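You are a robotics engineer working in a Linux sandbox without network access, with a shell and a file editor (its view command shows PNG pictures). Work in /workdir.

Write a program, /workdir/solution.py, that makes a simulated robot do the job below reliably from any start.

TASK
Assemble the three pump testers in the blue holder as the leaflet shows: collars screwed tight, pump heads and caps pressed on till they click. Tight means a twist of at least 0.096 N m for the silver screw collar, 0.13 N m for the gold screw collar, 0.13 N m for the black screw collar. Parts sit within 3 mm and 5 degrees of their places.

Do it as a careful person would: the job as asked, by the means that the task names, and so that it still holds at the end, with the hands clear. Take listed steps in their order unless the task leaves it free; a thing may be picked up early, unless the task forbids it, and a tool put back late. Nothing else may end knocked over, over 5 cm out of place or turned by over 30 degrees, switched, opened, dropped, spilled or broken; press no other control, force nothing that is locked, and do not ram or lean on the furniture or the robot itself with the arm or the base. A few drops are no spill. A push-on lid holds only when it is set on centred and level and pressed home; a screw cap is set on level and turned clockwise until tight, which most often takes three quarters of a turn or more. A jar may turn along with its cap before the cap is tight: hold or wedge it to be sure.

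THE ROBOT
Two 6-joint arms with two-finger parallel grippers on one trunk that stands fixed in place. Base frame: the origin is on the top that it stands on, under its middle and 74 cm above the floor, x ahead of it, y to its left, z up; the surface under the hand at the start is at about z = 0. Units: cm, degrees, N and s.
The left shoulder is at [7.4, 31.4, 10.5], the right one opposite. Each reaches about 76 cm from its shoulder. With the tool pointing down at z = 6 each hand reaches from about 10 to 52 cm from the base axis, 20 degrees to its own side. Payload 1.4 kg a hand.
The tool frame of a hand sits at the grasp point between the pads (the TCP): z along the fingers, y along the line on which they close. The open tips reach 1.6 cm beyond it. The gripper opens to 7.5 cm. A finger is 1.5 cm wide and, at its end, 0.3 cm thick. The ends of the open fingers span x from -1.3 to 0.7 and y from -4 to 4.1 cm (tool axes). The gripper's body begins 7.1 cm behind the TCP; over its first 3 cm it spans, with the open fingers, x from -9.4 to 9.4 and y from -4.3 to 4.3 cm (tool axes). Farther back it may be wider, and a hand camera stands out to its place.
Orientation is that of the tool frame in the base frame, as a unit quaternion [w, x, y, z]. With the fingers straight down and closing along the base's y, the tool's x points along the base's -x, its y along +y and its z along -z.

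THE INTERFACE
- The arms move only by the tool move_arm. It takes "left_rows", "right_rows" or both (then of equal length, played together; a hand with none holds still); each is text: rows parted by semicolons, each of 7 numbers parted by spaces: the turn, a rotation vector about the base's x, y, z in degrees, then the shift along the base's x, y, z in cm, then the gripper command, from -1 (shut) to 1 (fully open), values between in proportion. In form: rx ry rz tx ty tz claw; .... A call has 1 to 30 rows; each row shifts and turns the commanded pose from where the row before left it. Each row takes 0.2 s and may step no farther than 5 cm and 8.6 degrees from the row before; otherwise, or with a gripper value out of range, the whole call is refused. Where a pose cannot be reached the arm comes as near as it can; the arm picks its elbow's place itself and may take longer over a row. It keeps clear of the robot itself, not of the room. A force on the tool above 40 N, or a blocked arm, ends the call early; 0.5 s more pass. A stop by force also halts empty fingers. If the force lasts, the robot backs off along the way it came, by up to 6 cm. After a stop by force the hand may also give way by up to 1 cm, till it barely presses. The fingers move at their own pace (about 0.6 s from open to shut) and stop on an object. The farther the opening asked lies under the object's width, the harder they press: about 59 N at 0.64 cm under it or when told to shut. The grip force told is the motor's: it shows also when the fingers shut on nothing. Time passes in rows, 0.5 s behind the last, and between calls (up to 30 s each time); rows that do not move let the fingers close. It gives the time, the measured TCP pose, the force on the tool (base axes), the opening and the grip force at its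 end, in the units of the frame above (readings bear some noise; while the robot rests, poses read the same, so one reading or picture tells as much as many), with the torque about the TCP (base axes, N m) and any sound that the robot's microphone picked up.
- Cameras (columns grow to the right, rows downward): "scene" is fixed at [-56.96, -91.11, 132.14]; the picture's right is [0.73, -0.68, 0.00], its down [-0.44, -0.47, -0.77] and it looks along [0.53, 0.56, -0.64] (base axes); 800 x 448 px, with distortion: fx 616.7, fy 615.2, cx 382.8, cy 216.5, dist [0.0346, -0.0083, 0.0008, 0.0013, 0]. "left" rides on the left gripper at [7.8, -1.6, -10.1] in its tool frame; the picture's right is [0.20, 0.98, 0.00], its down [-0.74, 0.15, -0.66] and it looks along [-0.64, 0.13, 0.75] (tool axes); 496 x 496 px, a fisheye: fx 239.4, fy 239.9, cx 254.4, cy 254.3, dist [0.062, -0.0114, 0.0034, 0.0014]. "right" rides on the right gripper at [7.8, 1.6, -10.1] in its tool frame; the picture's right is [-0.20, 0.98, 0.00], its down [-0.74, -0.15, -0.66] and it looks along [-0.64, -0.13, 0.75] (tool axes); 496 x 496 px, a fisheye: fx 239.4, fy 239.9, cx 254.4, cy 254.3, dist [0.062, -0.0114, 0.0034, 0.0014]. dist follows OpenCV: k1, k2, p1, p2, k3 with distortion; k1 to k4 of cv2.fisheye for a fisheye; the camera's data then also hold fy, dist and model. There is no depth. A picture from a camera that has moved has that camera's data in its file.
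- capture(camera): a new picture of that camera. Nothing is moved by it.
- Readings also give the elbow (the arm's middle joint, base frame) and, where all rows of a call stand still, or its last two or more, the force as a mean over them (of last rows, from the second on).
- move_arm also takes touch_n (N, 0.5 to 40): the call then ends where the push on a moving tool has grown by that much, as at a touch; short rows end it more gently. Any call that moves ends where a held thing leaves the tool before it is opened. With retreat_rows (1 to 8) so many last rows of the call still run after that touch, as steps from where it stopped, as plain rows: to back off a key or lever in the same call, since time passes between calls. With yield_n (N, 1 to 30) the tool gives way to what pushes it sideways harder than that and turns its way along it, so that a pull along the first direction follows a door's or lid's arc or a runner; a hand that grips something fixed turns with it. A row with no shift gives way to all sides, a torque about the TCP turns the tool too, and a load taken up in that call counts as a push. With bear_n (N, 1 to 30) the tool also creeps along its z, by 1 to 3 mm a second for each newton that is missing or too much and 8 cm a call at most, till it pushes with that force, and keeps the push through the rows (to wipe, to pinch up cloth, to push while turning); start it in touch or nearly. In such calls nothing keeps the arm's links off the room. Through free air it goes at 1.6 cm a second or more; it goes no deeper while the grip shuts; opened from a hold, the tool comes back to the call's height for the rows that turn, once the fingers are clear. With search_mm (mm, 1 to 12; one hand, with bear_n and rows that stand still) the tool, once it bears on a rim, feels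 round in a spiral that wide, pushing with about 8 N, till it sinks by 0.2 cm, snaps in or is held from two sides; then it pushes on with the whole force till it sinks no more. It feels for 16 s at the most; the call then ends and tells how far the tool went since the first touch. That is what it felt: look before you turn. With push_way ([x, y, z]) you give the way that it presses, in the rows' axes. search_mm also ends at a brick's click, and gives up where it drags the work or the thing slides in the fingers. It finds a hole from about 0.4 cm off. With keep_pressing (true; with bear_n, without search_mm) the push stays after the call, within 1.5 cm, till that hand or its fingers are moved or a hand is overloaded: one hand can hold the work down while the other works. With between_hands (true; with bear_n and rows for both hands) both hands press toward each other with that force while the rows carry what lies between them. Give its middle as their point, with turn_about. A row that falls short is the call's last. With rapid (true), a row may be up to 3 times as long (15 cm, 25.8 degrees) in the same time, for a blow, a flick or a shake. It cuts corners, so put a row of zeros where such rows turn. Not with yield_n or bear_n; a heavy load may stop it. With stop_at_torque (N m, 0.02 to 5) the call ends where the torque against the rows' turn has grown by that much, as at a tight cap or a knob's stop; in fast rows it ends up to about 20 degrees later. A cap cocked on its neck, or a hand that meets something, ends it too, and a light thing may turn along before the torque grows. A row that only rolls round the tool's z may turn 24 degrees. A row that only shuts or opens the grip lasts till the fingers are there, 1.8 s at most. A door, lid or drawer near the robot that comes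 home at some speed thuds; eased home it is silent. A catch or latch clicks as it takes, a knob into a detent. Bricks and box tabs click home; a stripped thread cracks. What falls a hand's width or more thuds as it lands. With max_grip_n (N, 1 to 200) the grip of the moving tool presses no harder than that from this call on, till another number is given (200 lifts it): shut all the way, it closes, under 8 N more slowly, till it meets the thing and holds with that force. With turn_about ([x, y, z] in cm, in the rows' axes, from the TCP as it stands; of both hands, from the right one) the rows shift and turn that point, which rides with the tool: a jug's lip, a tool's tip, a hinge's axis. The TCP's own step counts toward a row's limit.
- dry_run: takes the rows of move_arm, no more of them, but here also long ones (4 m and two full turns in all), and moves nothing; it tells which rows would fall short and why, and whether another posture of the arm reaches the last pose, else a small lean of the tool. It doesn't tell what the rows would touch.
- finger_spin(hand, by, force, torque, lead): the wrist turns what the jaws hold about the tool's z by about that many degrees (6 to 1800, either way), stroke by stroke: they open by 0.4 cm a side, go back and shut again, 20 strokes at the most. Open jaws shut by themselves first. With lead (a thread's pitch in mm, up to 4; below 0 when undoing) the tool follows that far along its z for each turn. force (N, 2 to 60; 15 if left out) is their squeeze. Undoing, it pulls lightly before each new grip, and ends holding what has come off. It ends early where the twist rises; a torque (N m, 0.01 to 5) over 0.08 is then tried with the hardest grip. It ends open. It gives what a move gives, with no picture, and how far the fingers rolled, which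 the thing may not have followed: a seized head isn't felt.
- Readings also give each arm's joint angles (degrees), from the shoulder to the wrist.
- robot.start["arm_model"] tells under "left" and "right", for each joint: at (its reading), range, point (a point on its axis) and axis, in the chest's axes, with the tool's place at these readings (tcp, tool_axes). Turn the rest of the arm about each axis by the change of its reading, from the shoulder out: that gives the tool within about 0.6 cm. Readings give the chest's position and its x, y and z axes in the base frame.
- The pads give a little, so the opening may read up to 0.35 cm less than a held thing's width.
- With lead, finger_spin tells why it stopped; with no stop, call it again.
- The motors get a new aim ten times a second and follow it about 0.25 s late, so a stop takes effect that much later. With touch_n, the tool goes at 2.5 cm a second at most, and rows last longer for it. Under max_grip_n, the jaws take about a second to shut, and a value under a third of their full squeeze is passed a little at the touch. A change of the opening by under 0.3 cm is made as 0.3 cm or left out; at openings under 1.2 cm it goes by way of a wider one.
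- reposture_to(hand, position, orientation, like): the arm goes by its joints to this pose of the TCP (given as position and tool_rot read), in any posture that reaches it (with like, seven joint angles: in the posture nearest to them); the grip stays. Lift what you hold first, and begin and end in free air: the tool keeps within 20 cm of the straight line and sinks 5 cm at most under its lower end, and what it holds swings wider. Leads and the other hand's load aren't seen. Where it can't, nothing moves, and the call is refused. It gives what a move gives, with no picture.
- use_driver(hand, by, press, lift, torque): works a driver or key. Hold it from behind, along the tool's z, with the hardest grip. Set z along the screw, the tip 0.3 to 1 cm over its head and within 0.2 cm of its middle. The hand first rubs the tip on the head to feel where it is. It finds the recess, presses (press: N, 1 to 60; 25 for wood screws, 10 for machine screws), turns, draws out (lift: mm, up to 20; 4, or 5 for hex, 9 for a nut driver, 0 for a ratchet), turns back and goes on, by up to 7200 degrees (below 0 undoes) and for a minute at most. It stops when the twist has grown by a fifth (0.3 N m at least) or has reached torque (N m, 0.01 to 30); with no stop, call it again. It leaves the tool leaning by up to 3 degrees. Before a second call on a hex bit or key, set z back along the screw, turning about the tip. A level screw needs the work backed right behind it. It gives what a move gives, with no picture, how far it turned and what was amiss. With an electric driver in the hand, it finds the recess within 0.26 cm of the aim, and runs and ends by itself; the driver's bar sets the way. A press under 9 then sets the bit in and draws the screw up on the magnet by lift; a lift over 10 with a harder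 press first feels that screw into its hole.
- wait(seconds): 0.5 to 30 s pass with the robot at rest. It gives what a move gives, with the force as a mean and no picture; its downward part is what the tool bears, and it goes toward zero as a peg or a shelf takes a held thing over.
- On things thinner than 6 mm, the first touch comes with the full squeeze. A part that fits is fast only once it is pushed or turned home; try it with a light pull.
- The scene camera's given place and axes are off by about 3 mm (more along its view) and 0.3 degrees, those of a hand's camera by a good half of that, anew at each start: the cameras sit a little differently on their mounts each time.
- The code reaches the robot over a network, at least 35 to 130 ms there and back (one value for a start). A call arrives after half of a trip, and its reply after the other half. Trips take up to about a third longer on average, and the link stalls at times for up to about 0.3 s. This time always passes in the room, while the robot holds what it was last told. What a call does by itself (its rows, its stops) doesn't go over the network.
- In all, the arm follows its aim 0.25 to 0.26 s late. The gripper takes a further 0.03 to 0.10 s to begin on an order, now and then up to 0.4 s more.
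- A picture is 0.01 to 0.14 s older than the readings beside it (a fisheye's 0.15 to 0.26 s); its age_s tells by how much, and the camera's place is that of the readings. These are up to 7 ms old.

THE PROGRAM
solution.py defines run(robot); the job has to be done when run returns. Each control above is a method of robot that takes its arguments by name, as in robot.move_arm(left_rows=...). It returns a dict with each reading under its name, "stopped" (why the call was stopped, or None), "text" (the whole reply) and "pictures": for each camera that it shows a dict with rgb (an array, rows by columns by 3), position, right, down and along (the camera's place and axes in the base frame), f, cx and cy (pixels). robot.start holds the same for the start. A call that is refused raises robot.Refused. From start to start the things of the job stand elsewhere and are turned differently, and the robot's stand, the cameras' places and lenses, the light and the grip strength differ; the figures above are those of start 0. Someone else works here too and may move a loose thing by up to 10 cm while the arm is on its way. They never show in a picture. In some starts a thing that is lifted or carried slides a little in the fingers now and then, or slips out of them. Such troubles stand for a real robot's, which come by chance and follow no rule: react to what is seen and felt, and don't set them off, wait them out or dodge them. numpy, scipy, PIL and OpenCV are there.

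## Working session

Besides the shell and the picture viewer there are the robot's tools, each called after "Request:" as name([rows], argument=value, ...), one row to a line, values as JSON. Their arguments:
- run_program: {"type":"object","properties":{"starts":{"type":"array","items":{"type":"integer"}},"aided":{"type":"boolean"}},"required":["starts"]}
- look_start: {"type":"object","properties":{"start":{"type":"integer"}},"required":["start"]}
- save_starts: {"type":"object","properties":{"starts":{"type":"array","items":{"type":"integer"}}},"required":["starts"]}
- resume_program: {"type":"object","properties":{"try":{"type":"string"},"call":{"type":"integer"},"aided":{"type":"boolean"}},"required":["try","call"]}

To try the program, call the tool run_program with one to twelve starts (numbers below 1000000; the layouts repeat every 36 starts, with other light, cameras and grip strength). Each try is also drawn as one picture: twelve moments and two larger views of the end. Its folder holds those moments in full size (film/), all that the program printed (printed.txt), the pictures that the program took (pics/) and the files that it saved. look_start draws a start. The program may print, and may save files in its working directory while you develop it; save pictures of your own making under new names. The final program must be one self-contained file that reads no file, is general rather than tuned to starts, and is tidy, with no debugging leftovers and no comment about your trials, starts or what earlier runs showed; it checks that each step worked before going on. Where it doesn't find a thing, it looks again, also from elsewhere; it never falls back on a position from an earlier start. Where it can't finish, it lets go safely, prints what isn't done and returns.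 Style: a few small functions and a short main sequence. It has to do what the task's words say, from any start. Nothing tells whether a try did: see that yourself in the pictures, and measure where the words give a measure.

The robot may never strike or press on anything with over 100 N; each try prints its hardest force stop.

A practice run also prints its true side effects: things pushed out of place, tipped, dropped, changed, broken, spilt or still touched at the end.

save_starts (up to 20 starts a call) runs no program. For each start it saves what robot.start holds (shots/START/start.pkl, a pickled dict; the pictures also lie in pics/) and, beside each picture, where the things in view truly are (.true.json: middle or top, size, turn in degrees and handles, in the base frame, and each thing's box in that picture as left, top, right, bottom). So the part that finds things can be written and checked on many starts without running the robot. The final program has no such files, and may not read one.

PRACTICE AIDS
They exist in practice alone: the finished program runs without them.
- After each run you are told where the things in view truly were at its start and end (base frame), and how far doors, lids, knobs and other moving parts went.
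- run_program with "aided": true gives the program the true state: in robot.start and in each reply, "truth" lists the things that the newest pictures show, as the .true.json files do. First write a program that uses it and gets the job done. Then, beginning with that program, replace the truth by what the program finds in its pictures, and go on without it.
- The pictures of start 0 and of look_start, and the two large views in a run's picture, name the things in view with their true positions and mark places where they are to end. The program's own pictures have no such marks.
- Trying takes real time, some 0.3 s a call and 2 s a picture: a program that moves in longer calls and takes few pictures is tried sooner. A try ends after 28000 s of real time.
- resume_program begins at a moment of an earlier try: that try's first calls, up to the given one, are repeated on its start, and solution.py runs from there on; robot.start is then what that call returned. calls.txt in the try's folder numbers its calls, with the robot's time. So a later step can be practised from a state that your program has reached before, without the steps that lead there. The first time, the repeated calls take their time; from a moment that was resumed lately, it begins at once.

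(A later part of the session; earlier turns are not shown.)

```bash
cd /workdir && cat src/b_arm.py
```

```text
# ---------------------------------------------------------------- one arm

# A calibration holds the joints' zero and scale errors, their sag per N m, the turn and the
# shift of the camera on its mount, and the shift of the shoulder.
CALIBRATION_MEAN = np.r_[np.zeros(12), vec(0.05, 0.2, 0.2, 0.6) * DEG, np.zeros(9)]
CALIBRATION_SIGMA = np.r_[[2.5 * DEG] * 6, 0.002, 0.008, [0.004] * 3, 0.002, vec(0.05, 0.15, 0.3, 0.4) * DEG,
                          [0.2 * DEG] * 3, [0.16] * 3, 0.8, 0.4, 0.5]
FULL_OPENING = 7.5
GRIP = vec(0, 0, 0.9)  # the point between the fingertips that holds a part
STIFFNESS = vec(80, 80, 80, 10, 10, 10)  # N m per radian
LEVERS = vec(36, 34, 30, 20, 20, 13)  # about how many cm the hand moves per radian
SIGNS = grid([1], *[(1, -1)] * 5)
PRESSES = range(6, 43, 3)
FADE = (2.4, 2.05, 1.7, 1.4, 1.15, 0.9, 0.7, 0)  # how a tremor dies away, in units of the friction


def friction(q):
    """How far friction can keep each joint from its aim."""
    return (vec(0.28, 0.3, 0.3, 0.65, 0.54, 0.43) + 0.065 * np.r_[0, np.abs(gravity(q)[:2]), 0, 0, 0]) * DEG


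class Arm:
    """Moves one arm through true tool poses, which its calibration links to the motors' angles."""

    def __init__(self, robot, name):
        self.robot, self.name, self.side = robot, name, SIDE[name]
        self.nominal, self.calibration = vec(6, 30 * self.side, 10.5), CALIBRATION_MEAN.copy()
        self.opening, self.part, self.held, self.held_width = FULL_OPENING, None, None, 0.0
        self.bias, self.doubt, self.clicked, self.adrift = np.zeros(6), 1.0, False, False
        self.read(robot.start)
        self.aim = self.motors.copy()
        p, R = forward(self.nominal, self.motors)
        lens = View(robot.start["pictures"][name])
        self.mount = R.T @ (lens.t - p), R.T @ lens.R

    def read(self, reply):
        """Takes a reply's readings; the tool's pose refines the coarsely rounded joint angles."""
        self.reply, self.width = reply, reply[self.name + "_width"]
        self.clicked |= bool(re.search("snap|click", str(reply.get("heard"))))
        self.force = np.array(reply[self.name + "_contact_force"])
        self.moment = np.array(reply[self.name + "_moment"])
        q = np.delete(reply[self.name + "_joint angles"], 2) * DEG
        if self.side > 0:
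            q = q * vec(-1, 1, 1, 1, -1, -1) + vec(0, 0, 0, 0, np.pi, 0)
        J = jacobian(q)[:3]
        miss = reply[self.name + "_position"] - forward(self.nominal, q)[0]
        self.motors = q + J.T @ np.linalg.solve(J @ J.T + 400 * np.eye(3), miss)

    @property
    def shoulder(self):
        return self.nominal + self.calibration[22:]

    @staticmethod
    def error(q, calibration):
        sag = gravity(q) * calibration[12:16]
        return calibration[:6] + (q - (LOWEST + HIGHEST) / 2) * calibration[6:12] + sag @ np.eye(6)[1:5]

    @property
    def is_parked(self):
        return np.abs(self.joints() - parked(self.side)).max() < 8 * DEG

    def joints(self):
        return self.motors + self.error(self.motors, self.calibration)

    def pose(self):
        return forward(self.shoulder, self.joints())

    def to_motors(self, q):
        return q - self.error(q - self.error(q, self.calibration), self.calibration)

    def camera_mount(self, calibration=None):
        calibration = self.calibration if calibration is None else calibration
        return self.mount[0] + calibration[19:22], self.mount[1] @ exp(calibration[16:19])

    def camera(self, motors, calibration):
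        p, R = forward(self.nominal + calibration[22:], motors + self.error(motors, calibration))
        t, M = self.camera_mount(calibration)
        return R @ M, p + R @ t

    def look(self):
        self.read(self.robot.wait(seconds=0.5))
        view = View(self.robot.capture(camera=self.name)["pictures"][self.name])
        view.arm, view.motors, view.width, view.edges = self, self.motors, self.width, []
        view.R, view.t = self.camera(self.motors, self.calibration)
        return view

    def hold(self, part):
        """Notes how a part sits in the fingers now; `held` is a copy of it in the tool's frame."""
        p, R = self.pose()
        self.part, self.held, self.held_width = part, part.placed(-p @ R, R.T), self.width

    def bringing(self, goal, height=0.0):
        """The tool's pose that brings the held part to a height above a goal."""
        R = goal.R @ self.held.R.T
        return goal.p - R @ self.held.p + height * UP, R

    @property
    def tip(self):
        return self.held.p if self.part else GRIP

    @property
    def span(self):
        return max(self.opening, self.width)

    def clearance(self, q, solids):
        """How far postures keep the arm, with what it holds, from the solids and from the controller's limits."""
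        hand = np.vstack([hand_balls(self.side, self.span)] + ([self.held.balls()] if self.part else []))
        return np.minimum(clearance(self.shoulder, q, hand, solids), 1.3 * allowed_room(self.side, self.to_motors(q), self.span))

    def slack(self, q):
        """How far postures stay from the joints' ends and from the stretched elbow (radians)."""
        motors = self.to_motors(q)
        slack = np.minimum(motors - LOWEST, HIGHEST - motors).min(-1)
        return np.nan_to_num(np.minimum(slack, motors[..., 2] - 32 * DEG), nan=-1) - 1.5 * DEG

    def strength(self, q, opening):
        """How hard postures can press down before their aims lie where the controller does not follow them."""
        motors, bearing, able, strength = self.to_motors(q), self.bearing(q, 1), True, np.zeros(len(q))
        for force in PRESSES:
            aims = motors + self.bias + force * bearing
            able &= norm(forward(self.nominal, aims)[0] - forward(self.nominal, motors)[0]) < 10.8
            able &= (np.minimum(aims - LOWEST, HIGHEST - aims).min(-1) > -2 * DEG) & (allowed_room(self.side, aims, opening) > 0)
            strength[able] = force
        return strength

    def send(self, aims, **options):
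        """Plays motor aims as rows; tells whether the arm was stopped."""
        stopped = any(self.call(aims[i:i + 30], options) for i in range(0, len(aims), 30))
        if part := self.part:
            part.go(self.held.placed(*self.pose()))
            if self.width < self.held_width - 0.4:
                self.part = None
                raise part.lost("slipped out of the fingers", fell=True)
        return stopped

    def rows(self, aims, opening):
        """The steps from the present aim through more aims, and the argument that tells them to the robot."""
        p, R = forward(self.nominal, np.vstack([self.aim, aims]))
        steps = np.c_[log(R[1:] @ R[:-1].transpose(0, 2, 1)) / DEG, np.diff(p, axis=0)]
        claw = np.clip(2 * opening / FULL_OPENING - 1, -1, 1)
        return steps, {self.name + "_rows": ";".join(" ".join(f"{v:.4f}" for v in (*step, claw)) for step in steps)}

    def barred(self, aims, opening):
        """The numbers of the aims at which a dry run has the arm meet the robot itself."""
        tight = np.argsort(allowed_room(self.side, aims, opening))[:16]
        tried = np.unique(np.r_[tight, np.linspace(0, len(aims) - 1, 14).astype(int)]) if len(aims) > 30 else np.arange(len(aims))
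        try:
            text = self.robot.dry_run(**self.rows(aims[tried], opening)[1])["text"]
        except self.robot.Refused:
            return []
        short = re.search(r"short: row ([\d, ]+)[^(]*\([^)]*would meet", text)
        return [tried[int(k) - 1] for k in re.findall(r"\d+", short[1])] if short else []

    def call(self, aims, options):
        """Makes one call of rows, and keeps track of where it leaves the motors' aim."""
        path, (steps, rows) = np.vstack([self.aim, aims]), self.rows(aims, self.opening)
        try:
            self.read(self.robot.move_arm(**rows, **options))
        except self.robot.Refused as refusal:
            raise Trouble(f"a move was refused: {refusal}") from refusal
        self.aim = self.motors + self.bias if self.reply["stopped"] else path[-1]
        if short := re.search(r"out of reach.*row (\d+):.*by ([\d.]+) cm and ([\d.]+) deg", self.reply["text"]):
            k, shift, angle = int(short[1]), float(short[2]), float(short[3])
            lack = (shift + 0.2 * angle) / (norm(steps[k - 1, 3:]) + 0.2 * norm(steps[k - 1, :3]) + 1e-9)
            self.aim = path[k] + min(lack, 1) * (path[k - 1] - path[k])
        stopped = bool(short or self.reply["stopped"])
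        self.adrift |= stopped or allowed_room(self.side, path, self.span).min() < 0.4
        return stopped

    def play(self, aims, pace=3.5, rest=1):
        """Runs through motor aims in rows no longer than `pace` cm, then rests."""
        path = np.vstack([self.aim, aims])
        p, R = forward(self.shoulder, path)
        turns = norm(log(R[1:] @ R[:-1].transpose(0, 2, 1))) / DEG
        effort = np.maximum(norm(np.diff(p, axis=0)) / pace, turns / min(7.5, 3 * pace))
        along = np.r_[0, np.cumsum(effort + 1e-9)]
        marks = np.linspace(0, along[-1], int(np.ceil(along[-1])) + 1)[1:]
        rows = np.array([np.interp(marks, along, joint) for joint in path.T]).T
        return self.send(np.vstack([rows] + [path[-1]] * rest))

    def swing(self, q):
        """Goes to motor angles by a straight line in the joints."""
        return self.play(np.linspace(self.aim, q, 40)[1:])

    def bearing(self, q, force):
        """How far the aims have to lie off for the tip to press down."""
        return -force / 100 * jacobian(q, self.tip)[..., 2, :] / STIFFNESS

    def aims_to(self, p, R, pace, force):
        """Motor aims along a straight line to a true pose, where the tip presses down with a force."""
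        q = self.to_motors(inverse(self.shoulder, p, R))
        if np.isfinite(q).all():
            (p0, p1), (R0, R1) = forward(self.nominal, np.array([self.aim, q + self.bias + self.bearing(q, force)]))
            rows = int(max(norm(p1 - p0) / pace, norm(log(R1 @ R0.T)) / (2 * DEG))) + 1
            s = np.linspace(0, 1, rows + 1)[1:, None]
            q = inverse(self.nominal, p0 + s * (p1 - p0), exp(s * log(R1 @ R0.T)) @ R0)
        if np.isnan(q).any():
            raise Trouble("a straight move leaves the arm's reach")
        return np.clip(q, LOWEST, HIGHEST)

    def tremble(self, aims, fade):
        """Plays aims with a tremor on them, which frees the joints from their friction."""
        J, tremors = jacobian(aims[-1], self.tip), SIGNS * friction(aims[-1])
        tremor = tremors[np.argmin(norm(tremors @ J.T * vec(1, 1, 1, 6, 6, 6)))]
        tremor *= min(1, 1.3 * DEG / norm(J[3:] @ tremor))
        swing = np.r_[[2.0] * len(aims), fade]
        swing[1::2] *= -1
        for share in (1, 0.5, 0.2):
            path = np.clip(np.vstack([aims] + [aims[-1]] * len(fade)) + share * swing[:, None] * tremor, LOWEST, HIGHEST)
            if allowed_room(self.side, path, self.span).min() > 1.2 or not self.barred(path, self.opening):
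                break
        return self.send(path)

    def line(self, p, R, pace=0.9, force=0.0, fade=FADE):
        return self.tremble(self.aims_to(p, R, pace, force), fade)

    def push(self, p, R, force):
        return self.send(self.aims_to(p, R, 0.9, force))

    def orbit(self, axis, p, R, start, end, force=0.0):
        """Takes the tool, from a pose turned by `start`, round an upright axis through a point."""
        T = turn(2, np.linspace(start, end, int(abs(end - start) / (3 * DEG)) + 3))
        q = self.to_motors(inverse(self.shoulder, axis + T @ (p - axis), T @ R))
        lead = np.tanh(np.gradient(q, axis=0) / abs(end - start) * len(q) * 60) * friction(q[-1])
        aims = q + self.bias + lead + self.bearing(q, force)
        return self.play(np.clip(aims, LOWEST, HIGHEST), 2.5, 0)

    def regain(self):
        """Stops and the controller's limits leave the motors' aim unknown; at rest in free air, the joints show it."""
        if self.adrift:
            self.tremble(self.aim[None], FADE)
            self.aim, self.bias, self.doubt, self.adrift = self.motors, np.zeros(6), 1.0, False

    def lift(self, height):
        """Goes straight up, as far as the arm reaches."""
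        p, R = self.pose()
        places = p + np.linspace(0, height, 9)[:, None] * UP
        places = places[self.slack(inverse(self.shoulder, places, R)) > -DEG]
        if len(places):
            self.line(places[-1], R, fade=[0])
        self.regain()

    def miss(self, p, R):
        """The shift of the tip and the turn that are lacking to a pose of the tool."""
        p0, R0 = self.pose()
        return np.r_[p + R @ self.tip - p0 - R0 @ self.tip, log(R @ R0.T)]

    def settle(self, p, R, within=0.07, tries=4):
        """In free air, brings the tip onto its place, and learns by how much the joints rest off their aims."""
        for _ in range(tries):
            if self.line(p, R):
                break
            miss = self.miss(p, R)
            bias = self.bias + self.doubt * np.clip(np.linalg.solve(jacobian(self.joints(), self.tip), miss), -DEG, DEG)
            self.bias, self.doubt = np.clip(bias, -DEG, DEG), 0.5
            self.aim = self.aim + self.bias - bias  # more than that means that the aim is not where it was thought
            if norm(miss * vec(1, 1, 0.4, 4, 4, 4)) < within:
                break
        self.adrift |= norm(self.miss(p, R)[:3]) > 0.5

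    def grip(self, opening, force=None):
        """Sets the opening; shutting is done with a limit on the force."""
        self.opening, self.part = opening, None if opening else self.part
        self.send([self.aim] * (4 if force else 2), **({"max_grip_n": force} if force else {}))

    def waypoints(self, ends):
        """Postures above two postures and, at random, above the way between them."""
        share = np.r_[[0, 1] * 3, RANDOM.uniform(0, 1, 400)][:, None]
        p, R = forward(self.shoulder, ends[0] + share * (ends[1] - ends[0]))
        p[:6, 2] += (3, 3, 6, 6, 10, 10)
        p[6:] += np.c_[RANDOM.normal(0, 7, (400, 2)), RANDOM.uniform(0, 1, 400) * np.maximum(32 - p[6:, 2], 3)]
        R[6:] = turn(2, RANDOM.normal(0, 0.4, 400)) @ R[6:]
        q = inverse(self.shoulder, p, R)
        q = q[np.isfinite(q).all(1)]
        return np.clip(q, LOWEST + 8 * DEG, HIGHEST - 8 * DEG)

    def route(self, goal, solids, margin):
        """Motor aims along a free way to a posture, from a lazily checked road map; or None."""
        ends = np.array([self.joints(), goal])
        at_ends = self.clearance(ends, solids)

        def free(q):
            need = [np.maximum(room - 0.3 + 0.25 * norm((q - end) * LEVERS), min(room - 0.05, 0)) for end, room in zip(ends, at_ends)]
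            return (upright(q) > lowest) & (self.clearance(q, solids) >= np.minimum(np.minimum(*need), margin))

        def upright(q):
            full = self.part and self.part.kind == "bottle"
            return forward(self.shoulder, q)[1][:, 2] @ self.held.R[:, 2] if full else np.ones(len(q))

        def leg(i, j):
            if (i, j) not in legs:
                steps = np.linspace(nodes[i], nodes[j], int(length[i, j] / 1.2) + 3)[1:]
                legs[i, j] = np.clip(self.to_motors(steps) + self.bias, LOWEST, HIGHEST) if free(steps[:-1]).all() else None
            return legs[i, j]

        lowest = upright(ends).min() - 0.1
        nodes = self.waypoints(ends)
        nodes = np.vstack([ends, nodes[free(nodes)][:80]])
        length, legs, dry_runs = norm((nodes[:, None] - nodes) * LEVERS), {}, 0
        for _ in range(300):
            before = dijkstra(length + 4 * (length > 0), indices=1, return_predecessors=True)[1]
            if before[0] < 0 or dry_runs > 12:
                break
            way = [(0, before[0])]
            while (i := way[-1][1]) != 1:
                way.append((i, before[i]))
            if not (blocked := next((pair for pair in way if leg(*pair) is None), None)):
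                aims, dry_runs = np.vstack([legs[pair] for pair in way]), dry_runs + 1
                if not (barred := self.barred(aims, self.opening)):
                    return aims
                blocked = [pair for pair in way for _ in legs[pair]][barred[0]]
            length[blocked] = length[blocked[::-1]] = 0
        return None

    def travel(self, p, R, solids):
        self.regain()
        for margin in (2.2, 1.3, 0.7):
            aims = self.route(inverse(self.shoulder, p, R), solids, margin)
            if aims is not None:
                self.doubt = 1.0
                if self.play(aims, 3.5 if margin > 2 else 2) and (self.reply["stopped"] or norm(self.miss(p, R)[:3]) > 1.5):
                    raise Trouble(f"the {self.name} arm was stopped on its way")
                return
        raise Trouble(f"no free way for the {self.name} arm")
```

```bash
cd /workdir && cat src/d_parts.py src/e_sight.py
```

```text
# ---------------------------------------------------------------- the parts

KINDS = ("bottle", "pump", "collar", "head", "cap")
NECK_HEIGHT, FLANGE = 1.5, 0.15


def circle(radius, z):
    """Points round a level circle, with its directions there."""
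    R = turn(2, np.linspace(0, 2 * np.pi, int(8 * radius) + 8, endpoint=False))
    return np.stack([radius * R[..., 0] + z * UP, R[..., 1]], 1)


@dataclass(frozen=True)
class Grasp:
    """Where on a part's axis the fingers close and on what width; a twist makes them close along that axis."""
    height: float
    width: float
    twist: float = 0.0
    roll: float = 0.0
    short: float = 0.0  # by how much they stop short, to pinch with their very ends
    aside: float = 0.0  # by how much they stay aside, to pinch with their edges


@dataclass(eq=False)
class Part:
    """A part with its pose: z runs up its axis from its seat, x points to its label or nozzle."""
    kind: str
    tester: Tester
    p: np.ndarray = None
    R: np.ndarray = None
    sureness: float = 0.0  # how sure it is which way the labels or the open end face
    missed: tuple = ()  # the places at which it has gone missing, the latest first
    fell: bool = False
    engaged: bool = False  # it is on its thread or half pressed on, and must not be lifted
    turned: float = 0.0  # how far it has been screwed on
    done: bool = False

    def __str__(self):
        return f"{self.tester.bottle} {self.kind}"

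    def sections(self):
        """Rows (radius, bottom, top) up the axis; a bottle's first is square."""
        t = self.tester
        return {"bottle": [(t.width / 2, 0, t.height - NECK_HEIGHT), (t.neck / 2, t.height - NECK_HEIGHT, t.height)],
                "pump": [(0.15, 2.7 - t.pump_length, -2), (0.5, -2, 0), (t.neck / 2 - 0.05, 0, FLANGE),
                         (0.57, FLANGE, 1.5), (0.25, 1.5, 2.7)],
                "collar": [(t.collar / 2 + 0.15, 0, 0.5), (t.collar / 2, 0.5, 1.8)],
                "head": [(t.head / 2, 0, 1.6)],
                "cap": [(t.collar / 2 + 0.22, 0, 5)]}[self.kind]

    def rings(self):
        """Rows (radius, height) of the circles that show on it besides its sections' rims."""
        t, r = self.tester, self.sections()[0][0]
        return {"bottle": [(t.neck / 2 - 0.33, t.height)], "collar": [(0.66, 1.8)],
                "cap": [(r, 0.95), (r - 0.27, 5)]}.get(self.kind, [])

    @property
    def middle(self):
        return self.p + self.R[:, 2] * (self.sections()[0][1] + self.sections()[-1][2]) / 2

    @property
    def on_table(self):
        return self.toppled or self.middle[2] < (self.tester.height / 2 + 0.3 if self.kind == "bottle" else 3)

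    @property
    def toppled(self):
        return self.kind == "bottle" and self.R[2, 2] < 0.95

    @property
    def lying(self):
        """Its axes when it lies on its side, where a flange props up one end."""
        return turn(1, {"pump": 84, "collar": 98}.get(self.kind, 90) * DEG)

    def covers(self, points, margin):
        """Which points (in its own frame) lie within it, or less than a margin outside."""
        inside = np.zeros(points.shape[:-1], bool)
        for k, (r, foot, top) in enumerate(self.sections()):
            out = np.abs(points[..., :2]).max(-1) if (self.kind, k) == ("bottle", 0) else norm(points[..., :2])
            inside |= (out < r + margin) & (points[..., 2] > foot - margin) & (points[..., 2] < top + margin)
        return inside

    def marks(self, eye):
        """Points on the edges that it shows to an eye, and the directions of these edges."""
        eye = (eye - self.p) @ self.R
        rows = [circle(r, z) for r, z in self.rings()]
        for k, (r, foot, top) in enumerate(self.sections()):
            heights = np.linspace(foot, top, int(2 * (top - foot)) + 3)[1:-1]
            if (self.kind, k) == ("bottle", 0):
                rows += [outline(rectangle(-r, r, -r, r, z), [6] * 4)[:, :2] for z in (foot, top)]
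                sides = grid((0.05 - r, r - 0.05), (0.05 - r, r - 0.05))
            else:
                rows += [circle(r, foot), circle(r, top)]
                a = np.arctan2(eye[1], eye[0]) + vec(-1, 1) * np.arccos(min(r / norm(eye[:2]), 1))
                sides = r * np.c_[np.cos(a), np.sin(a)]
            rows.append([((*side, z), UP) for side in sides for z in heights])
        points, ways = np.vstack(rows).transpose(1, 0, 2)
        rays = points + np.geomspace(0.1, 9, 14)[:, None, None] * unit(eye - points)
        shown = ~self.covers(rays, -0.02).any(0)
        return points[shown] @ self.R.T + self.p, ways[shown] @ self.R.T

    def patches(self, eye):
        """Its paints, each with points that show this paint to an eye."""
        t, r = self.tester, self.sections()[0][0]
        rings = {"bottle": [(t.bottle, 0.6 * r, 1), (t.bottle, 0.4 * r, t.height - 1.2)],
                 "pump": [(t.colour, 0.3, 0.8), ("silver", 0.3, -1)],
                 "collar": [(t.colour, 0.65 * r, 0.6), (t.colour, 0.8 * r, 1.6)],
                 "head": [(t.colour, 0.45 * r, 0.6), (t.colour, 0.45 * r, 1.4)],
                 "cap": [(t.colour, r, 0.45), ("silver", 0.6 * r, 2.7)]}[self.kind]
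        for paint, radius, z in rings:
            ring = circle(radius, 0)[:, 0] @ self.R.T
            facing = ring[np.argsort(ring @ (self.p - eye))[:7]] if radius == r else ring
            yield paint, self.p + self.R[:, 2] * z + facing

    def stances(self, upset):
        """The ways in which it may rest on the table: as it was laid out, or after a fall."""
        lying = list(turn(2, np.arange(0, 360, 20) * DEG) @ self.lying)
        standing = list(turn(2, np.arange(0, 90, 15) * DEG)) if self.kind == "bottle" else [np.eye(3)]
        if not upset:
            return lying if self.kind == "cap" else standing
        return lying if self.kind == "pump" else lying + standing + [turn(0, np.pi)]

    def resting(self, spot, R):
        """A copy that rests on the table with its middle (a pump: with its flange) over a spot."""
        r, foot, top = np.array(self.sections()).T
        height = np.max(r * norm(R[:2, 2]) - np.minimum(foot * R[2, 2], top * R[2, 2]))
        centre = 0 if self.kind == "pump" else top[-1] / 2
        return Part(self.kind, self.tester, vec(*spot[:2] - R[:2, 2] * centre, height), R)

    def over(self, spot):
        """A copy, shifted level till its middle is over a spot."""
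        return self.moved(sideways((spot - self.middle) * vec(1, 1, 0)))

    def go(self, other):
        self.p, self.R = other.p, other.R

    def lost(self, why, fell=False):
        """Forgets its pose; gives the trouble to raise."""
        self.missed, self.fell, self.p = (self.middle, *self.missed), fell, None
        self.sureness, self.engaged, self.turned, self.done = 0.0, False, 0.0, False
        return Trouble(f"the {self} {why}")

    def eludes(self, why):
        """Gives the trouble to raise when it cannot be taken; a toppled one may have shifted, and has to be found anew."""
        return self.lost(why, fell=True) if self.toppled else Trouble(f"the {self} {why}")

    def placed(self, p, R):
        """A copy, taken from one frame into another."""
        return Part(self.kind, self.tester, p + R @ self.p, R @ self.R)

    def moved(self, motion):
        """A copy, shifted and turned about its middle."""
        R = exp(motion[3:])
        return Part(self.kind, self.tester, self.middle + motion[:3] + R @ (self.p - self.middle), R @ self.R)

    def solids(self):
        solids = [post(0, 0, r, top, foot) for r, foot, top in self.sections()]
        if self.kind == "bottle":
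            solids[0] = Solid(solids[0].centre, solids[0].half + solids[0].radius * vec(1, 1, 0))
        return [solid.moved(self.p, self.R) for solid in solids]

    def balls(self):
        """Balls (x, y, z, radius) that cover it."""
        wide = 1.3 if self.kind == "bottle" else 1
        return np.array([(*self.p + self.R[:, 2] * z, r * wide) for r, foot, top in self.sections()
                         for z in np.linspace(foot + 0.6 * r, top - 0.3 * r, int((top - foot) / 1.2) + 1)])

    def grasps(self):
        """The ways in which fingers can hold it; the first serves for seating it."""
        t, wide, rolls = self.tester, 2 * self.sections()[0][0], (-13 * DEG, 13 * DEG)
        return {"bottle": [Grasp(t.height - 3.2, wide), Grasp(t.height - 0.35, t.neck), Grasp(t.height - 2.3, wide),
                           Grasp(t.height / 2 - 1.2, wide), Grasp(0.9, wide)], "pump": [Grasp(1.35, 1.14)],
                "collar": [Grasp(1.55, t.collar), Grasp(1.4, t.collar, short=0.3, aside=0.4)] + [
                    Grasp(1.7, t.collar, roll=roll) for roll in rolls],
                "head": [Grasp(1.1, wide), Grasp(0.9, wide, short=0.4), Grasp(0.9, wide, short=0.35, aside=0.45)] + [
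                    Grasp(1.45, wide, roll=roll) for roll in rolls],
                "cap": [Grasp(3.6, wide), Grasp(2, wide), Grasp(2.5, 5, twist=np.pi / 2)]}[self.kind]

    def seated(self, cell):
        """A copy at its place in the finished tester."""
        t = self.tester
        mouth = POCKET_FLOOR + t.height
        z = {"bottle": POCKET_FLOOR, "pump": mouth, "collar": mouth - 1.3, "head": mouth + 1.8, "cap": mouth - 0.9}[self.kind]
        p, R = cell.frame()
        return Part(self.kind, t, p + R @ vec(0, t.pocket_y, z), R)

    def gates(self):
        """Rows (height above its seat, free drop below, play) of the edges on which it may catch on its way down."""
        return {"bottle": [(HOLDER_TOP - POCKET_FLOOR, 1.6, 0.18)], "pump": [(self.tester.pump_length - 2.7, 3.8, 0.6), (2, 2, 0.2)],
                "collar": [(2.7, 1.1, 0.5), (1.5, 0.9, 0.18)], "head": [(0.8, 0.7, 0.2)],
                "cap": [(4.3, 1.2, 0.6), (1.45, 1.2, 0.19)]}[self.kind]

    def ledge(self):
        """How far aside of its seat it is sure to land on what stands there, and at what height above the seat."""
        return {"bottle": (0.7, HOLDER_TOP - POCKET_FLOOR), "collar": (self.tester.collar / 2 - 0.05, 3.93),
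                "head": (0.6, 0.8), "cap": (self.tester.collar / 2 - 0.1, 4.3)}[self.kind]

    @property
    def rise(self):
        """How far above this place it is clear of what holds it."""
        seated = {"bottle": 5, "pump": self.tester.pump_length - 1.2, "collar": 5.3, "head": 2.4, "cap": 5.8}[self.kind]
        return 4 if self.on_table and self.kind != "bottle" else seated

    def racked(self, cell):
        """A copy of a pump at its place in the rack."""
        p, R = cell.frame()
        return Part(self.kind, self.tester, p + R @ vec(RACK_X, self.tester.rack_y, RACK_TOP), R)


# ---------------------------------------------------------------- seeing the parts

# Shades (see below) of the bottles, of the metal and plastic parts and of the holder, less those of the wood.
PAINTS = {"serum": (-0.8, -1.05, -1.6), "foundation": (-0.2, 0.5, -0.15), "cleanser": (-0.3, -1.4, 0.8),
          "silver": (-0.15, -0.7, -0.17), "gold": (-0.45, 1.5, 0.63), "black": (-1.2, -0.75, -0.22),
          "wood": (-0.1, 0, 0), "blue": (-0.7, -2.9, -0.2)}
PAINT_SPREAD = vec(0.4, 0.4, 0.22)
MOTIONS = np.eye(6)


def shades(rgb):
    """Brightness, redness over blueness, and greenness, on a logarithmic scale."""
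    return np.log(rgb + 8) @ np.float32([[1, 9, -7], [1, 0, 14], [1, -9, -7]]) / 3


def edge_field(view):
    """How sharply an edge stands out at each pixel, as a vector at twice the edge's angle."""
    if view.field is None:
        image = cv2.GaussianBlur(shades(view.rgb) * np.float32([1, 0.4, 0.3]), (0, 0), 0.7)
        gx, gy = (cv2.Scharr(image, cv2.CV_32F, *order) / 32 for order in ((1, 0), (0, 1)))
        energy = cv2.GaussianBlur((gx * gx + gy * gy).sum(2), (0, 0), 2.5) + 0.025 ** 2
        view.field = np.dstack([(gy * gy - gx * gx).sum(2), -2 * (gx * gy).sum(2)]) / energy[..., None]
    return view.field


def wood_shade(view):
    if view.wood is None:
        seen = shades(view.rgb[10:300:5, ::5]).reshape(-1, 3)
        wooden = seen[(seen[:, 1] > 0.9) & (seen[:, 0] > 3.8)]
        view.wood = np.median(wooden, 0) if len(wooden) > 60 else vec(4.9, 1.3, 0.2)
    return view.wood


def edge_fit(part, view, motions, hiding=()):
    """How well the part's edges agree with a picture after each small motion (shift, turn)."""
    points, ways = part.marks(view.t)
    shown = visible(view, points, hiding)
    if shown.sum() < 8:
        return np.zeros(len(motions))
    points, ways = points[shown], ways[shown]
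    way = unit(view.project(points + 0.01 * ways) - view.project(points))
    doubled = np.c_[way[:, 0] ** 2 - way[:, 1] ** 2, 2 * way[:, 0] * way[:, 1]]
    moved = (points - part.middle) @ exp(motions[:, 3:]).transpose(0, 2, 1) + part.middle + motions[:, None, :3]
    fits = np.tanh(0.6 * (sample(edge_field(view), view.project(moved)) * doubled).sum(-1))
    return fits.sum(1) / max(len(points), len(shown) / 2)


def fit(part, view, ranges, steps, hiding=()):
    """The part moved, by up to the given motions either way, to where it fits a picture best; and how well."""
    ranges = np.array(ranges)
    for _ in range(3):
        motions = grid(*[np.linspace(-1, 1, n) for n in steps]) @ ranges
        scores = edge_fit(part, view, motions, hiding)
        part = part.moved(motions[scores.argmax()])
        ranges, steps = ranges * 1.5 / (np.array(steps)[:, None] - 1), [5] * len(steps)
    return part, scores.max()


def paint_chance(view, paint, colours):
    """For colours in a picture, the chance that they are those of the paint."""
    seen = shades(colours) - wood_shade(view)
    likeness = {name: 1 / (1 + norm((seen - shade) / PAINT_SPREAD) ** 2) ** 2 for name, shade in PAINTS.items()}
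    return likeness[paint] / sum(likeness.values())


def paint_shares(view, paint, points):
    return paint_chance(view, paint, sample(view.rgb, view.project(points)))


def paint_fit(part, view, hiding=()):
    """How well a picture shows the part's own colours at its place, and wood beside it (0 to 1)."""

    def share(paint, points):
        points = points[~behind(hiding, view.t, points)]
        return paint_shares(view, paint, points).mean() if len(points) else 0.4

    ring = circle(part.sections()[0][0] + 1.2, 0)[:, 0] + part.middle * vec(1, 1, 0)
    beside_it = share("wood", ring[np.argsort(norm(ring - view.t))[:len(ring) // 2]])
    return np.prod([share(*patch) ** 0.5 for patch in part.patches(view.t)]) * (0.65 + 0.35 * beside_it)


def label_evidence(bottle, view, hiding):
    """How much a picture speaks for the labels, with their red strips, being on the bottle's x faces."""
    r, evidence = bottle.tester.width / 2, 0.0
    strips = grid(bottle.tester.height - 4.6 + vec(-0.4, 0, 0.4, 1.3), np.linspace(0.7 - r, r - 0.7, 7), [r])[:, ::-1]
    for k, R in enumerate(bottle.R @ turn(2, np.arange(4) * np.pi / 2)):
        points = strips @ R.T + bottle.p
        facing = unit(view.t - points[10]) @ R[:, 0]
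        if facing > 0.2 and visible(view, points, hiding).mean() > 0.8:
            red, green, _ = np.log(sample(view.rgb, view.project(points)) + 8).T
            redness = np.median((red - green).reshape(4, 7), 1)
            evidence += (-1) ** k * facing * np.clip((redness[:3].max() - redness[3] - 0.2) / 0.15, -1, 2)
    return evidence


def band_evidence(cap, view, hiding):
    """How much a picture speaks for the band round the cap's open end being where its pose has it."""
    ring = circle(cap.sections()[0][0], 0)[:, 0] @ cap.R.T
    facing = ring[np.argsort(ring @ (cap.p - view.t))[:7]]
    points = cap.p + facing + vec(0.55, 1.5, 3.5, 4.45)[:, None, None] * cap.R[:, 2]
    if visible(view, points.reshape(-1, 3), hiding).mean() < 0.9:
        return 0.0
    steps = np.minimum(norm(np.diff(shades(sample(view.rgb, view.project(points))), axis=0)), 0.8).mean(1)
    return 8 * (steps[0] - steps[2]) * norm(np.cross(unit(view.t - cap.middle), cap.R[:, 2])) ** 4


def orient(cell, part, views):
    """Settles which faces of a bottle bear the labels, or which end of a cap is open."""
    test = {"bottle": label_evidence, "cap": band_evidence}.get(part.kind)
    hiding, evidence = cell.furniture() + cell.part_solids([part]), min(part.sureness, 1.5)
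    for view in best_views(views, part.middle, hiding, 8) if test else ():
        seen, score = fit(part, view, 0.6 * MOTIONS[:2], (9, 9), hiding)
        evidence += test(seen, view, hiding) * np.clip(3 * score, 0, 1) * 25 / norm(view.t - part.p)
    if evidence < 0:
        part.go(part.moved(np.r_[0, 0, 0, part.R[:, 2] * np.pi / 2 if part.kind == "bottle" else part.R[:, 0] * np.pi]))
    part.sureness = abs(evidence)


def oddness(views, xs, ys):
    """A map of how unlike bare wood the table looks in all pictures that show it."""
    points = np.stack(np.broadcast_arrays(xs[:, None], ys, 0.9), -1)
    total, weight = np.zeros((2, len(xs), len(ys)))
    for view in views:
        seen = shades(sample(cv2.GaussianBlur(view.rgb, (0, 0), 0.8), view.project(points)))
        wooden = np.float32(norm((seen - wood_shade(view)) / vec(0.55, 0.6, 0.3)) < 1)[..., None]
        around = cv2.blur(seen * wooden, (31, 31)) / (cv2.blur(wooden, (31, 31))[..., None] + 1e-6)
        quality = sight(view.arm, view.R[None], view.t[None], points.reshape(-1, 3)).reshape(total.shape)
        total += quality * np.log(cv2.blur(np.minimum(norm(seen - around), 0.6), (3, 3)) + 0.02)
        weight += quality
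    return np.float32(np.exp(total / (weight + 1e-9)) * (weight > 0.05))


def table_map(cell, views):
    xs, ys = np.arange(2, 56, 0.25), cell.holder[1] + np.arange(-58, 57, 0.25)
    return oddness(views, xs, ys), grid(xs, ys, [0.3]).reshape(len(xs), len(ys), 3)


def find_fixtures(cell):
    """Fits the leaflet's foot and the plates of the robot's stand to where the bare wood ends."""
    odd, points = table_map(cell, cell.views)

    def level(poses, xs, ys):
        at = grid(xs, ys, [0]) @ turn(2, -poses[:, 2]) + poses[:, None] * vec(1, 1, 0)
        return np.minimum(sample(odd, 4 * (at - points[0, 0])[..., 1::-1]), 0.5).mean(1)

    poses = grid(np.arange(2, 20, 0.4), np.arange(-32, -15, 0.5), np.arange(-12, 13) * DEG) + cell.holder
    width, depth = np.arange(-20.8, 21, 1.3), (0.5, 2, 3.5, 5)
    front = 2 * level(poses, (-0.45, 1.2), width) - level(poses, [-2.05], width)
    sides = level(poses, depth, (-20.3, 20.3)) - level(poses, depth, (-22.5, 22.5))
    cell.leaflet = poses[np.argmax(front + sides / 2)]
    poses, width = grid(np.arange(-3, 3, 0.1), [0], [0]), np.r_[21:40:1.5, -39:-20:1.5]
    cell.stand = poses[np.argmax(level(poses, (9.1, 9.4), width) - level(poses, (10.2, 10.5), width))]


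def odd_spots(cell, views, known):
    """Places on the table where something lies that is none of the known solids."""
    odd, points = table_map(cell, views)
    taken = np.min([solid.distance(points) for solid in known], 0) < 0.9
    odd[taken] = 0.05
    blobs = cv2.GaussianBlur(odd, (0, 0), 2) + cv2.GaussianBlur(odd, (0, 0), 5) - 1.5 * cv2.GaussianBlur(odd, (0, 0), 11)
    peaks = (blobs == maximum_filter(blobs, 15)) & (blobs > 0.1) & ~taken
    return points[peaks][np.argsort(-blobs[peaks])][:45]


def painted_spots(cell, part, views, known, height=None):
    """The places, at a height over the table, at which the pictures agree best on the part's paint."""
    xs, ys = np.arange(2, 56, 0.5), cell.holder[1] + np.arange(-58, 57, 0.5)
    paint, size = (part.tester.bottle, 2.5) if part.kind == "bottle" else (part.tester.colour, 0.9)
    points = grid(xs, ys, [height or size])
    total, weight = np.zeros((2, len(points)))
    for view in views:
        quality = sight(view.arm, view.R[None], view.t[None], points)[0]
        total += quality * paint_shares(view, paint, points)
        weight += quality
    free = np.min([solid.distance(points) for solid in known], 0) > 0.7
    share = cv2.GaussianBlur((free * total / (weight + 0.3)).reshape(len(xs), -1), (0, 0), size)
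    peaks = np.flatnonzero((share == maximum_filter(share, 7)) & (share > 0.15))
    return points[peaks[np.argsort(-share.flat[peaks])[:4]]]


def best_views(views, point, hiding, count=5):
    worth = [sight(view.arm, view.R[None], view.t[None], point[None])[0, 0] / norm(view.t - point) for view in views]
    ranked = (views[i] for i in np.argsort(worth)[::-1] if worth[i] > 0)
    return list(islice((view for view in ranked if not behind(hiding, view.t, point[None])[0]), count))


def weigh(part, views, reach, hiding):
    """The part shifted to where it fits several pictures best, each with some slack; and how well."""
    offsets = np.arange(-reach, reach + 0.01, 0.25)
    motions = grid(offsets, offsets) @ MOTIONS[:2]
    slack = 0.25 * norm(motions[:, None] - motions) ** 2
    fits = np.array([edge_fit(part, view, motions, hiding) - slack for view in views])
    weights = [1 / norm(view.t - part.p) for view in views]
    scores = np.average(fits.max(2), 0, weights)
    best = scores.argmax()
    paints = [paint_fit(part.moved(motions[i]), view, hiding) for i, view in zip(fits[:, best].argmax(1), views)]
    return part.moved(motions[best]), (scores[best] + 0.45 * np.average(paints, 0, weights)) * (1 - 0.3 / len(views))


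def recognise(part, spot, views, stances, hiding):
    """The best pose for a part near a spot on the table, and its score."""
    guesses = [part.resting(spot, R) for R in stances]
    if max(np.mean([paint_shares(view, *list(guess.patches(view.t))[1]) for view in views]) for guess in guesses[::3]) < 0.12:
        return None, 0.0
    best = max((weigh(guess, views[:3], 1.5, hiding) for guess in guesses), key=lambda found: found[1])[0]
    turns = (-10, -5, 0, 5, 10) if part.kind == "bottle" or abs(best.R[2, 2]) < 0.5 else (0,)
    return max((weigh(best.moved(MOTIONS[5] * a * DEG), views, 1, hiding) for a in turns), key=lambda found: found[1])


def find_parts(cell, parts, views, upset=False, enough=0.36):
    """Gives poses to those parts that the pictures show on the table."""
    known, found, places = cell.furniture() + cell.part_solids(parts), [], []
    hints = [(spot, parts) for spot in odd_spots(cell, views, known)]
    hints += [(spot, [part]) for part in parts for spot in painted_spots(cell, part, views, known)]
    for spot, likely in hints:
        near = best_views(views, vec(*spot[:2], 1.3), known)
        hiding = [solid for solid in known if solid.distance(spot + UP) < 4]
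        found += [(*recognise(part, spot, near, part.stances(upset), hiding), part) for part in likely if near]
    found = [(guess, score * 0.75 ** sum(norm(guess.middle - place) < 1.5 for place in part.missed), part)
             for guess, score, part in found if score > 0.25 and min(solid.distance(guess.middle * vec(1, 1, 0.1)) for solid in known) > 0.6]
    for guess, score, part in sorted(found, key=lambda entry: -entry[1]):
        place = next((place for place in places if norm(guess.middle - next(iter(place.values()))[0].middle) < 3), None)
        if place is None:
            places.append(place := {})
        place.setdefault(part, (guess, score))
    scores = np.array([[place.get(part, (None, 0))[1] for place in places] for part in parts])
    for i, j in zip(*linear_sum_assignment(scores, maximize=True)):
        if scores[i, j] > enough:
            parts[i].go(places[j][parts[i]][0])
            orient(cell, parts[i], views)


# ---------------------------------------------------------------- seeing a bottle that has tumbled

def silhouette(view, paint, spot, hiding):
    """An eye, rays round a spot, and their votes on whether they meet the paint. Labels and glare count for little."""
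    points = spot + RANDOM.normal(0, 2.8, (600, 3))
    rays, colours = unit(points - view.t), sample(cv2.GaussianBlur(view.rgb, (0, 0), 1), view.project(points))
    own, wood, blue = (paint_chance(view, name, colours) for name in (paint, "wood", "blue"))
    votes = np.clip(2.5 * own - 0.5, 0, 1.1) - 0.7 * (wood + blue) - 0.1
    shown = visible(view, view.t + rays * (norm(spot - view.t) - 1.5), hiding)
    return view.t, np.float32(rays), np.where(shown, votes, np.maximum(votes, 0))


def overlap(bottle, motions, silhouettes):
    """How well a bottle covers its silhouettes, and stays above the table, after each motion."""
    R, total = exp(motions[:, 3:]) @ bottle.R, 0
    p = bottle.middle + motions[:, :3] - R[..., 2] * bottle.tester.height / 2
    for eye, rays, votes in silhouettes:
        start, ways = np.float32((eye - p)[:, None] @ R).transpose(2, 0, 1), np.float32(R).transpose(2, 0, 1) @ rays.T + 1e-9
        hit = False
        for r, foot, top in bottle.sections():
            a, b = ((np.float32(corner)[:, None, None] - start) / ways for corner in ((-r, -r, foot), (r, r, top)))
            hit |= np.minimum(a, b).max(0) < np.maximum(a, b).min(0)
        total += hit @ votes
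    lowest = np.min([p[:, 2] + z * R[:, 2, 2] - r * np.abs(R[:, 2, :2]).sum(1) for r, *ends in bottle.sections() for z in ends], 0)
    return total / sum(np.maximum(votes, 0).sum() + 30 for *_, votes in silhouettes) + 0.2 * np.minimum(lowest + 0.1, 0)


def evolve(part, score, widest, narrowest, motions=np.zeros((96, 6))):
    """The part after the best motion that turns up as the best ones are varied less and less."""
    for spread in np.geomspace(widest, narrowest, 8):
        best = motions[np.argsort(-score(part, motions))[:len(motions) // 8]].repeat(8, 0)
        noise = RANDOM.normal(0, spread, best.shape) * (np.arange(len(best)) % 8 > 0)[:, None]
        motions = np.c_[best[:, :3] + noise[:, :3], log(exp(0.3 * noise[:, 3:]) @ exp(best[:, 3:]))]
    return part.moved(motions[0])


def tumbled(cell, bottle, spot, views):
    """The pose of any kind in which a bottle near a spot fits the pictures best, and its score."""
    hiding = [solid for solid in cell.furniture() + cell.part_solids([bottle]) if solid.distance(spot) < 12]
    if len(views := best_views(views, spot, [solid for solid in hiding if solid.distance(spot) > 0.5])) < 2:
        return None, 0.0

    def covering(guess, motions):
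        return overlap(guess, motions, silhouettes)

    def fitting(guess, motions):
        return covering(guess, motions) + np.mean([edge_fit(guess, view, motions, hiding) for view in views], 0)

    def refined(guess):
        guess = evolve(evolve(guess, covering, 0.7, 0.1), fitting, 0.3, 0.05)
        edges = [fit(guess, view, [sideways(0.3 * way) for way in view.R.T[:2]], (7, 7), hiding)[1] for view in views]
        return guess, covering(guess, np.zeros((1, 6)))[0] + np.mean(edges)

    best = Part(bottle.kind, bottle.tester, spot - bottle.tester.height / 2 * UP, np.eye(3))
    silhouettes = [silhouette(view, bottle.tester.bottle, spot, hiding) for view in views]
    best = evolve(best, covering, 1.2, 0.2, RANDOM.normal(0, 1.5, (600, 6)))
    silhouettes = [silhouette(view, bottle.tester.bottle, best.middle, hiding) for view in views]
    for rolls in (0, np.pi / 4), (0,), (0,):
        flipped = Part(best.kind, best.tester, best.p + best.R[:, 2] * best.sections()[0][2], best.R @ turn(0, np.pi))
        guesses = [guess.moved(np.r_[0, 0, 0, roll * guess.R[:, 2]]) for guess in (best, flipped) for roll in rolls]
        best, score = max(map(refined, guesses), key=lambda found: found[1])
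    return settled(cell, best), score


def settled(cell, bottle):
    """A bottle that about rests on the table with a face, put exactly so; any other as it is."""
    up = bottle.R[2]
    face = np.round(up) * (np.abs(up) > 0.98)
    if not face.any() or STATION[0].moved(*cell.frame()).distance(bottle.middle * vec(1, 1, 0)) == 0:
        return bottle
    flat = bottle.resting(bottle.middle, Rotation.align_vectors([UP], [bottle.R @ face])[0].as_matrix() @ bottle.R)
    return flat if abs(flat.middle[2] - bottle.middle[2]) < 0.6 else bottle
```

```bash
cd /workdir && cat src/f_plan.py
```

```text
# ---------------------------------------------------------------- planning grasps

SPINS = np.arange(0, 360, 7.5) * DEG
PITCHES = np.arange(-125, 126, 5) * DEG
BEST_PITCH = {"bottle": 15, "pump": 30, "collar": 15, "head": 15, "cap": 55}
PRESSED = ("head", "cap")
PLAY = 1.2  # how much wider than a part the fingers open


@dataclass
class Move:
    """One carry: the arm, its hold on the part where it lies, and the part's next place."""
    arm: Arm
    grasp: Grasp
    pitch: float
    spin: float
    goal: Part
    score: float
    index: tuple  # of the hold among the scores


def tool_pose(part, grasp, spin, pitch):
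    """The tool's pose when it holds a part."""
    R = part.R @ attitude(spin, pitch, grasp.roll) @ turn(2, grasp.twist)
    return part.p + part.R[:, 2] * grasp.height - R @ (GRIP + vec(grasp.aside, 0, grasp.short)), R


def hold_room(cell, arm, part, p, R, width, rise, more=()):
    """How safe tool poses on a part are (0 to 1), from its place up to a height above it."""
    rises = 0, rise / 2, rise
    stack = [other for other in cell.parts if other.tester is part.tester and (
        other.kind == part.kind or other.p is not None and norm((other.p - part.p)[:2]) < 1)]
    hand, solids = hand_balls(arm.side, width + PLAY), cell.solids(arm, stack) + list(more)
    hand = hand[hand[:, 3] > 0.46] if part.kind == "pump" else hand
    slack = np.min([arm.slack(inverse(arm.shoulder, p + UP * z, R)) for z in (-0.5, *rises)], 0)
    score = np.minimum(0.3 + slack / (9 * DEG), 1) * (slack > 0)
    for z in rises:
        if (left := score > 0).any():
            q = inverse(arm.shoulder, p[left] + UP * z, R[left])
            allowed = 0.25 + 0.75 * allowed_room(arm.side, arm.to_motors(q), width + PLAY)
            score[left] = np.minimum(score[left], (np.minimum(clearance(arm.shoulder, q, hand, solids), allowed) + cell.leeway) / 1.65)
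    if part.on_table and (left := score > 0).any():  # the camera should see it from above
        near = [solid for solid in solids if solid.distance(part.middle) < 9]
        score[left] *= 1 - 0.6 * behind(near, part.middle, p[left] + R[left] @ arm.mount[0] + 4 * UP)
    elif part.kind in PRESSED and (left := score > 0).any():
        strength = np.minimum(arm.strength(inverse(arm.shoulder, p[left], R[left]), width) / 36, 1)
        score[left] *= 0.05 + 0.95 * strength ** 3 if part.engaged else 0.7 + 0.3 * strength
    return np.maximum(score, 0)


def novelty(cell, arm, part, p, R):
    """A factor that counts against tool poses like those in which the part has given trouble."""
    factor = np.ones(len(p))
    for name, other, p0, R0 in cell.tried:
        if name == str(part) and other is arm:
            factor *= 1 - 0.4 * np.exp(-(norm(log(R @ R0.T)) / (20 * DEG)) ** 2) * (norm(p - p0) < 3)
    return factor


def hold_scores(cell, part, more=()):
    """How good each hold (arm, grasp, spin, pitch) on a part is, for taking it from its place or setting it there."""
    spin, pitch = grid(SPINS, PITCHES).T
    best = (15 if part.engaged else BEST_PITCH[part.kind]) * DEG
    scores = np.zeros((2, len(part.grasps()), len(spin)))
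    for (a, arm), (g, grasp) in product(enumerate(cell.arms), enumerate(part.grasps())):
        p, R = tool_pose(part, grasp, spin, pitch)
        fits = (np.abs(R[:, 2, 1]) < (0.72 if part.toppled else 0.3)) & (R[:, 2, 2] < 0.05) & (part.on_table or g == 0)
        fits &= np.cos(4 * spin) > 0.999 if part.kind == "bottle" and grasp.width == part.tester.width else True
        fits &= (pitch > 0) & (pitch < 100 * DEG) if part.toppled and grasp.width == part.tester.neck else True
        fits &= np.abs(np.sin(pitch)) > 0.999 if grasp.twist else True
        fits &= abs(part.R[2, 2]) > 0.5 or not grasp.roll
        fits &= np.abs(pitch - 20 * DEG) < 16 * DEG if part.kind == "collar" and not part.on_table else True
        if part.on_table:
            liking = (0.7 - 0.3 * R[:, 2, 2]) * (1 - np.abs(R[:, 2, 1])) * (1 - 0.15 * min(g, 1) - 0.1 * grasp.twist - 0.5 * grasp.aside)
        else:
            liking = np.maximum(1 - 0.7 * np.abs(pitch - best), 0.6 - 0.4 * np.abs(pitch + best))
        if fits.any():
            room = hold_room(cell, arm, part, p[fits], R[fits], grasp.width, part.rise, more)
            scores[a, g, fits] = room * np.maximum(liking[fits], 0) * novelty(cell, arm, part, p[fits], R[fits])
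    return scores.reshape(2, -1, len(SPINS), len(PITCHES))


def best_move(cell, here, there, goal):
    """The move with the best hold that suits two places. A standing round part may arrive spun any way."""
    apart = np.subtract.outer(SPINS, SPINS)[..., None]
    alike = np.cos(2 * apart) > 0.999 if goal.kind == "bottle" else np.ones(apart.shape)
    here, there = here[:, :, :, None], there[:, :, None]
    both = (0.8 * np.minimum(here, there) + 0.2 * here * there) * alike
    arm, grasp, spin, _, pitch = np.unravel_index(both.argmax(), both.shape)
    return Move(cell.arms[arm], goal.grasps()[grasp], PITCHES[pitch], SPINS[spin], goal, both.max(), (arm, grasp, spin, pitch))


def leave(cell, part, move):
    """How good a hold can be at best, for the room that the controller leaves it. Near the robot's body a dry run tells."""
    arm, opening = move.arm, move.grasp.width + PLAY
    p, R = tool_pose(part, move.grasp, move.spin, move.pitch)
    shifts = np.vstack([vec(1, 0.5, 0)[:, None] * part.rise * UP] + [r * turn(2, np.arange(4) * np.pi / 2)[..., 0] for r in (0.25, 0.6)])
    q = arm.to_motors(inverse(arm.shoulder, p + shifts, R))
    q = np.clip(np.where(np.isnan(q), q[2], q), LOWEST, HIGHEST)
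    if allowed_room(arm.side, q, opening).min() > 1.5 and abs(q[2, 0]) < 75 * DEG:
        return 1.0
    cell.park(cell.arms[arm is cell.arms[0]])
    outside = np.clip(q[0] * vec(0.8, 1, 1, 1, 1, 1) - vec(0, 0.15, 0.3, 0, 0, 0), LOWEST, HIGHEST)
    barred = arm.barred(np.vstack([np.linspace(arm.aim, outside, 7)[1:], (outside + q[0]) / 2, q]), opening)
    return min([0 if k < 10 else 0.04 if k < 14 else 0.15 for k in barred if k > 6], default=1.0)


def feasible_move(cell, part, here, there, goal):
    """The best move whose hold the controller allows; those that it does not are marked down in the scores."""
    while (move := best_move(cell, here, there, goal)).score > 0:
        if here[move.index] <= (most := leave(cell, part, move)):
            break
        here[move.index] = most
    return move


def free_spots(cell, part, count=45):
    """Copies of a part that rest on the bare table, well away from all else."""
    spots = RANDOM.uniform((16, cell.holder[1] - 45, 1), (40, cell.holder[1] + 45, 1), (60 * count, 3))
    room = np.min([solid.distance(spots) for solid in cell.furniture() + cell.part_solids([part])], 0)
    nearest = max([np.eye(3), part.lying, turn(1, np.pi)], key=lambda R: -abs(R[2, 2] - part.R[2, 2]))
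    stances = [nearest, nearest, np.eye(3)] + [part.lying] * int(part.R[2, 2] < -0.5 or part.kind == "cap")
    if part.toppled or part.kind == "pump":
        stances = [np.eye(3), part.lying, turn(0, np.pi / 2)] if part.toppled else [part.lying]
    spots = spots[np.argsort(-np.minimum(room, 7.5), kind="stable")][:count]
    return [part.resting(spot, turn(2, RANDOM.uniform(0, 2 * np.pi)) @ stances[k % len(stances)]).over(spot)
            for k, spot in enumerate(spots)]


def direct_move(cell, part):
    seat, here = part.seated(cell), hold_scores(cell, part)
    return feasible_move(cell, part, here, here if part.engaged else hold_scores(cell, seat), seat)


def relay_move(cell, part, more=()):
    """The best move to a spot on the table from which the part is easier to seat."""
    seat, moves = part.seated(cell), []
    here, there = hold_scores(cell, part), hold_scores(cell, seat)
    for spot in free_spots(cell, part):
        at = hold_scores(cell, spot, more)
        moves.append(feasible_move(cell, part, here, at, spot))
        onward = best_move(cell, at, there, seat).score + 0.05 * at.max()
        moves[-1].score = 0.5 * min(moves[-1].score, onward) + 0.1 * moves[-1].score * onward
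    return max(moves, key=lambda move: move.score)


def making_room(cell, part):
    """The moves that take a loose neighbour out of the way to a part, each with that neighbour."""
    before, keep_free = hold_scores(cell, part).max(), [post(*part.middle[:2], 12, 5)]
    for other in cell.parts:
        if other is not part and other.p is not None and other.on_table and norm(other.middle - part.middle) < 22:
            p, other.p = other.p, None
            after = hold_scores(cell, part).max()
            other.p = p
            if after > 1.5 * before + 0.1:
                move = relay_move(cell, other, keep_free)
                move.score = min(move.score, 0.5 * after)
                yield other, move


def choose(cell, parts):
    """The part that is best taken next to get on with the parts of one step, and its move."""
    options = [(part, direct_move(cell, part)) for part in parts]
    if max(move.score for _, move in options) < 0.42:
        options += [(part, relay_move(cell, part)) for part in parts if part.on_table or not (part.engaged or part.kind == "pump")]
    if max(move.score for _, move in options) < 0.12:
        options += [option for part in parts for option in making_room(cell, part)]
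    part, move = max(options, key=lambda option: option[1].score)
    if move.score < 0.02 and cell.leeway < 0.8:
        cell.leeway += 0.2
        return choose(cell, parts)
    if move.score <= 0:
        cell.leeway = LEEWAY
        if part.on_table and not part.missed:
            raise part.lost("cannot be reached where it seems to be")
        raise Hopeless(f"there is no way to take hold of the {part}")
    return part, move


def hemmed_in(cell):
    """A small part that is better moved out of its corner before the testers stand in the way, and that move."""
    testers = [solid for part in cell.parts for solid in part.seated(cell).solids()]
    for part in cell.parts:
        if part.kind != "bottle" and part.p is not None and part.on_table:
            later = hold_scores(cell, part, testers).max()
            if later < 0.4 and hold_scores(cell, part).max() > later + 0.12:
                return part, relay_move(cell, part, testers)
    return None


def placing(cell, arm, goal):
    """The best way for the arm to bring the part that it holds to a goal: its score, and the goal spun to suit."""
    spun = goal.R @ turn(2, (0, np.pi) if goal.kind == "bottle" else SPINS)
    R = spun @ arm.held.R.T
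    p = goal.p - R @ arm.held.p
    way = np.nan_to_num(norm(inverse(arm.shoulder, p, R) - arm.joints()))
    scores = hold_room(cell, arm, goal, p, R, arm.width, goal.rise) * (1 - 0.04 * way) * (1 - np.abs(R[:, 2, 1]))
    scores *= novelty(cell, arm, goal, p, R)
    return scores.max(), Part(goal.kind, goal.tester, goal.p, spun[scores.argmax()])
```

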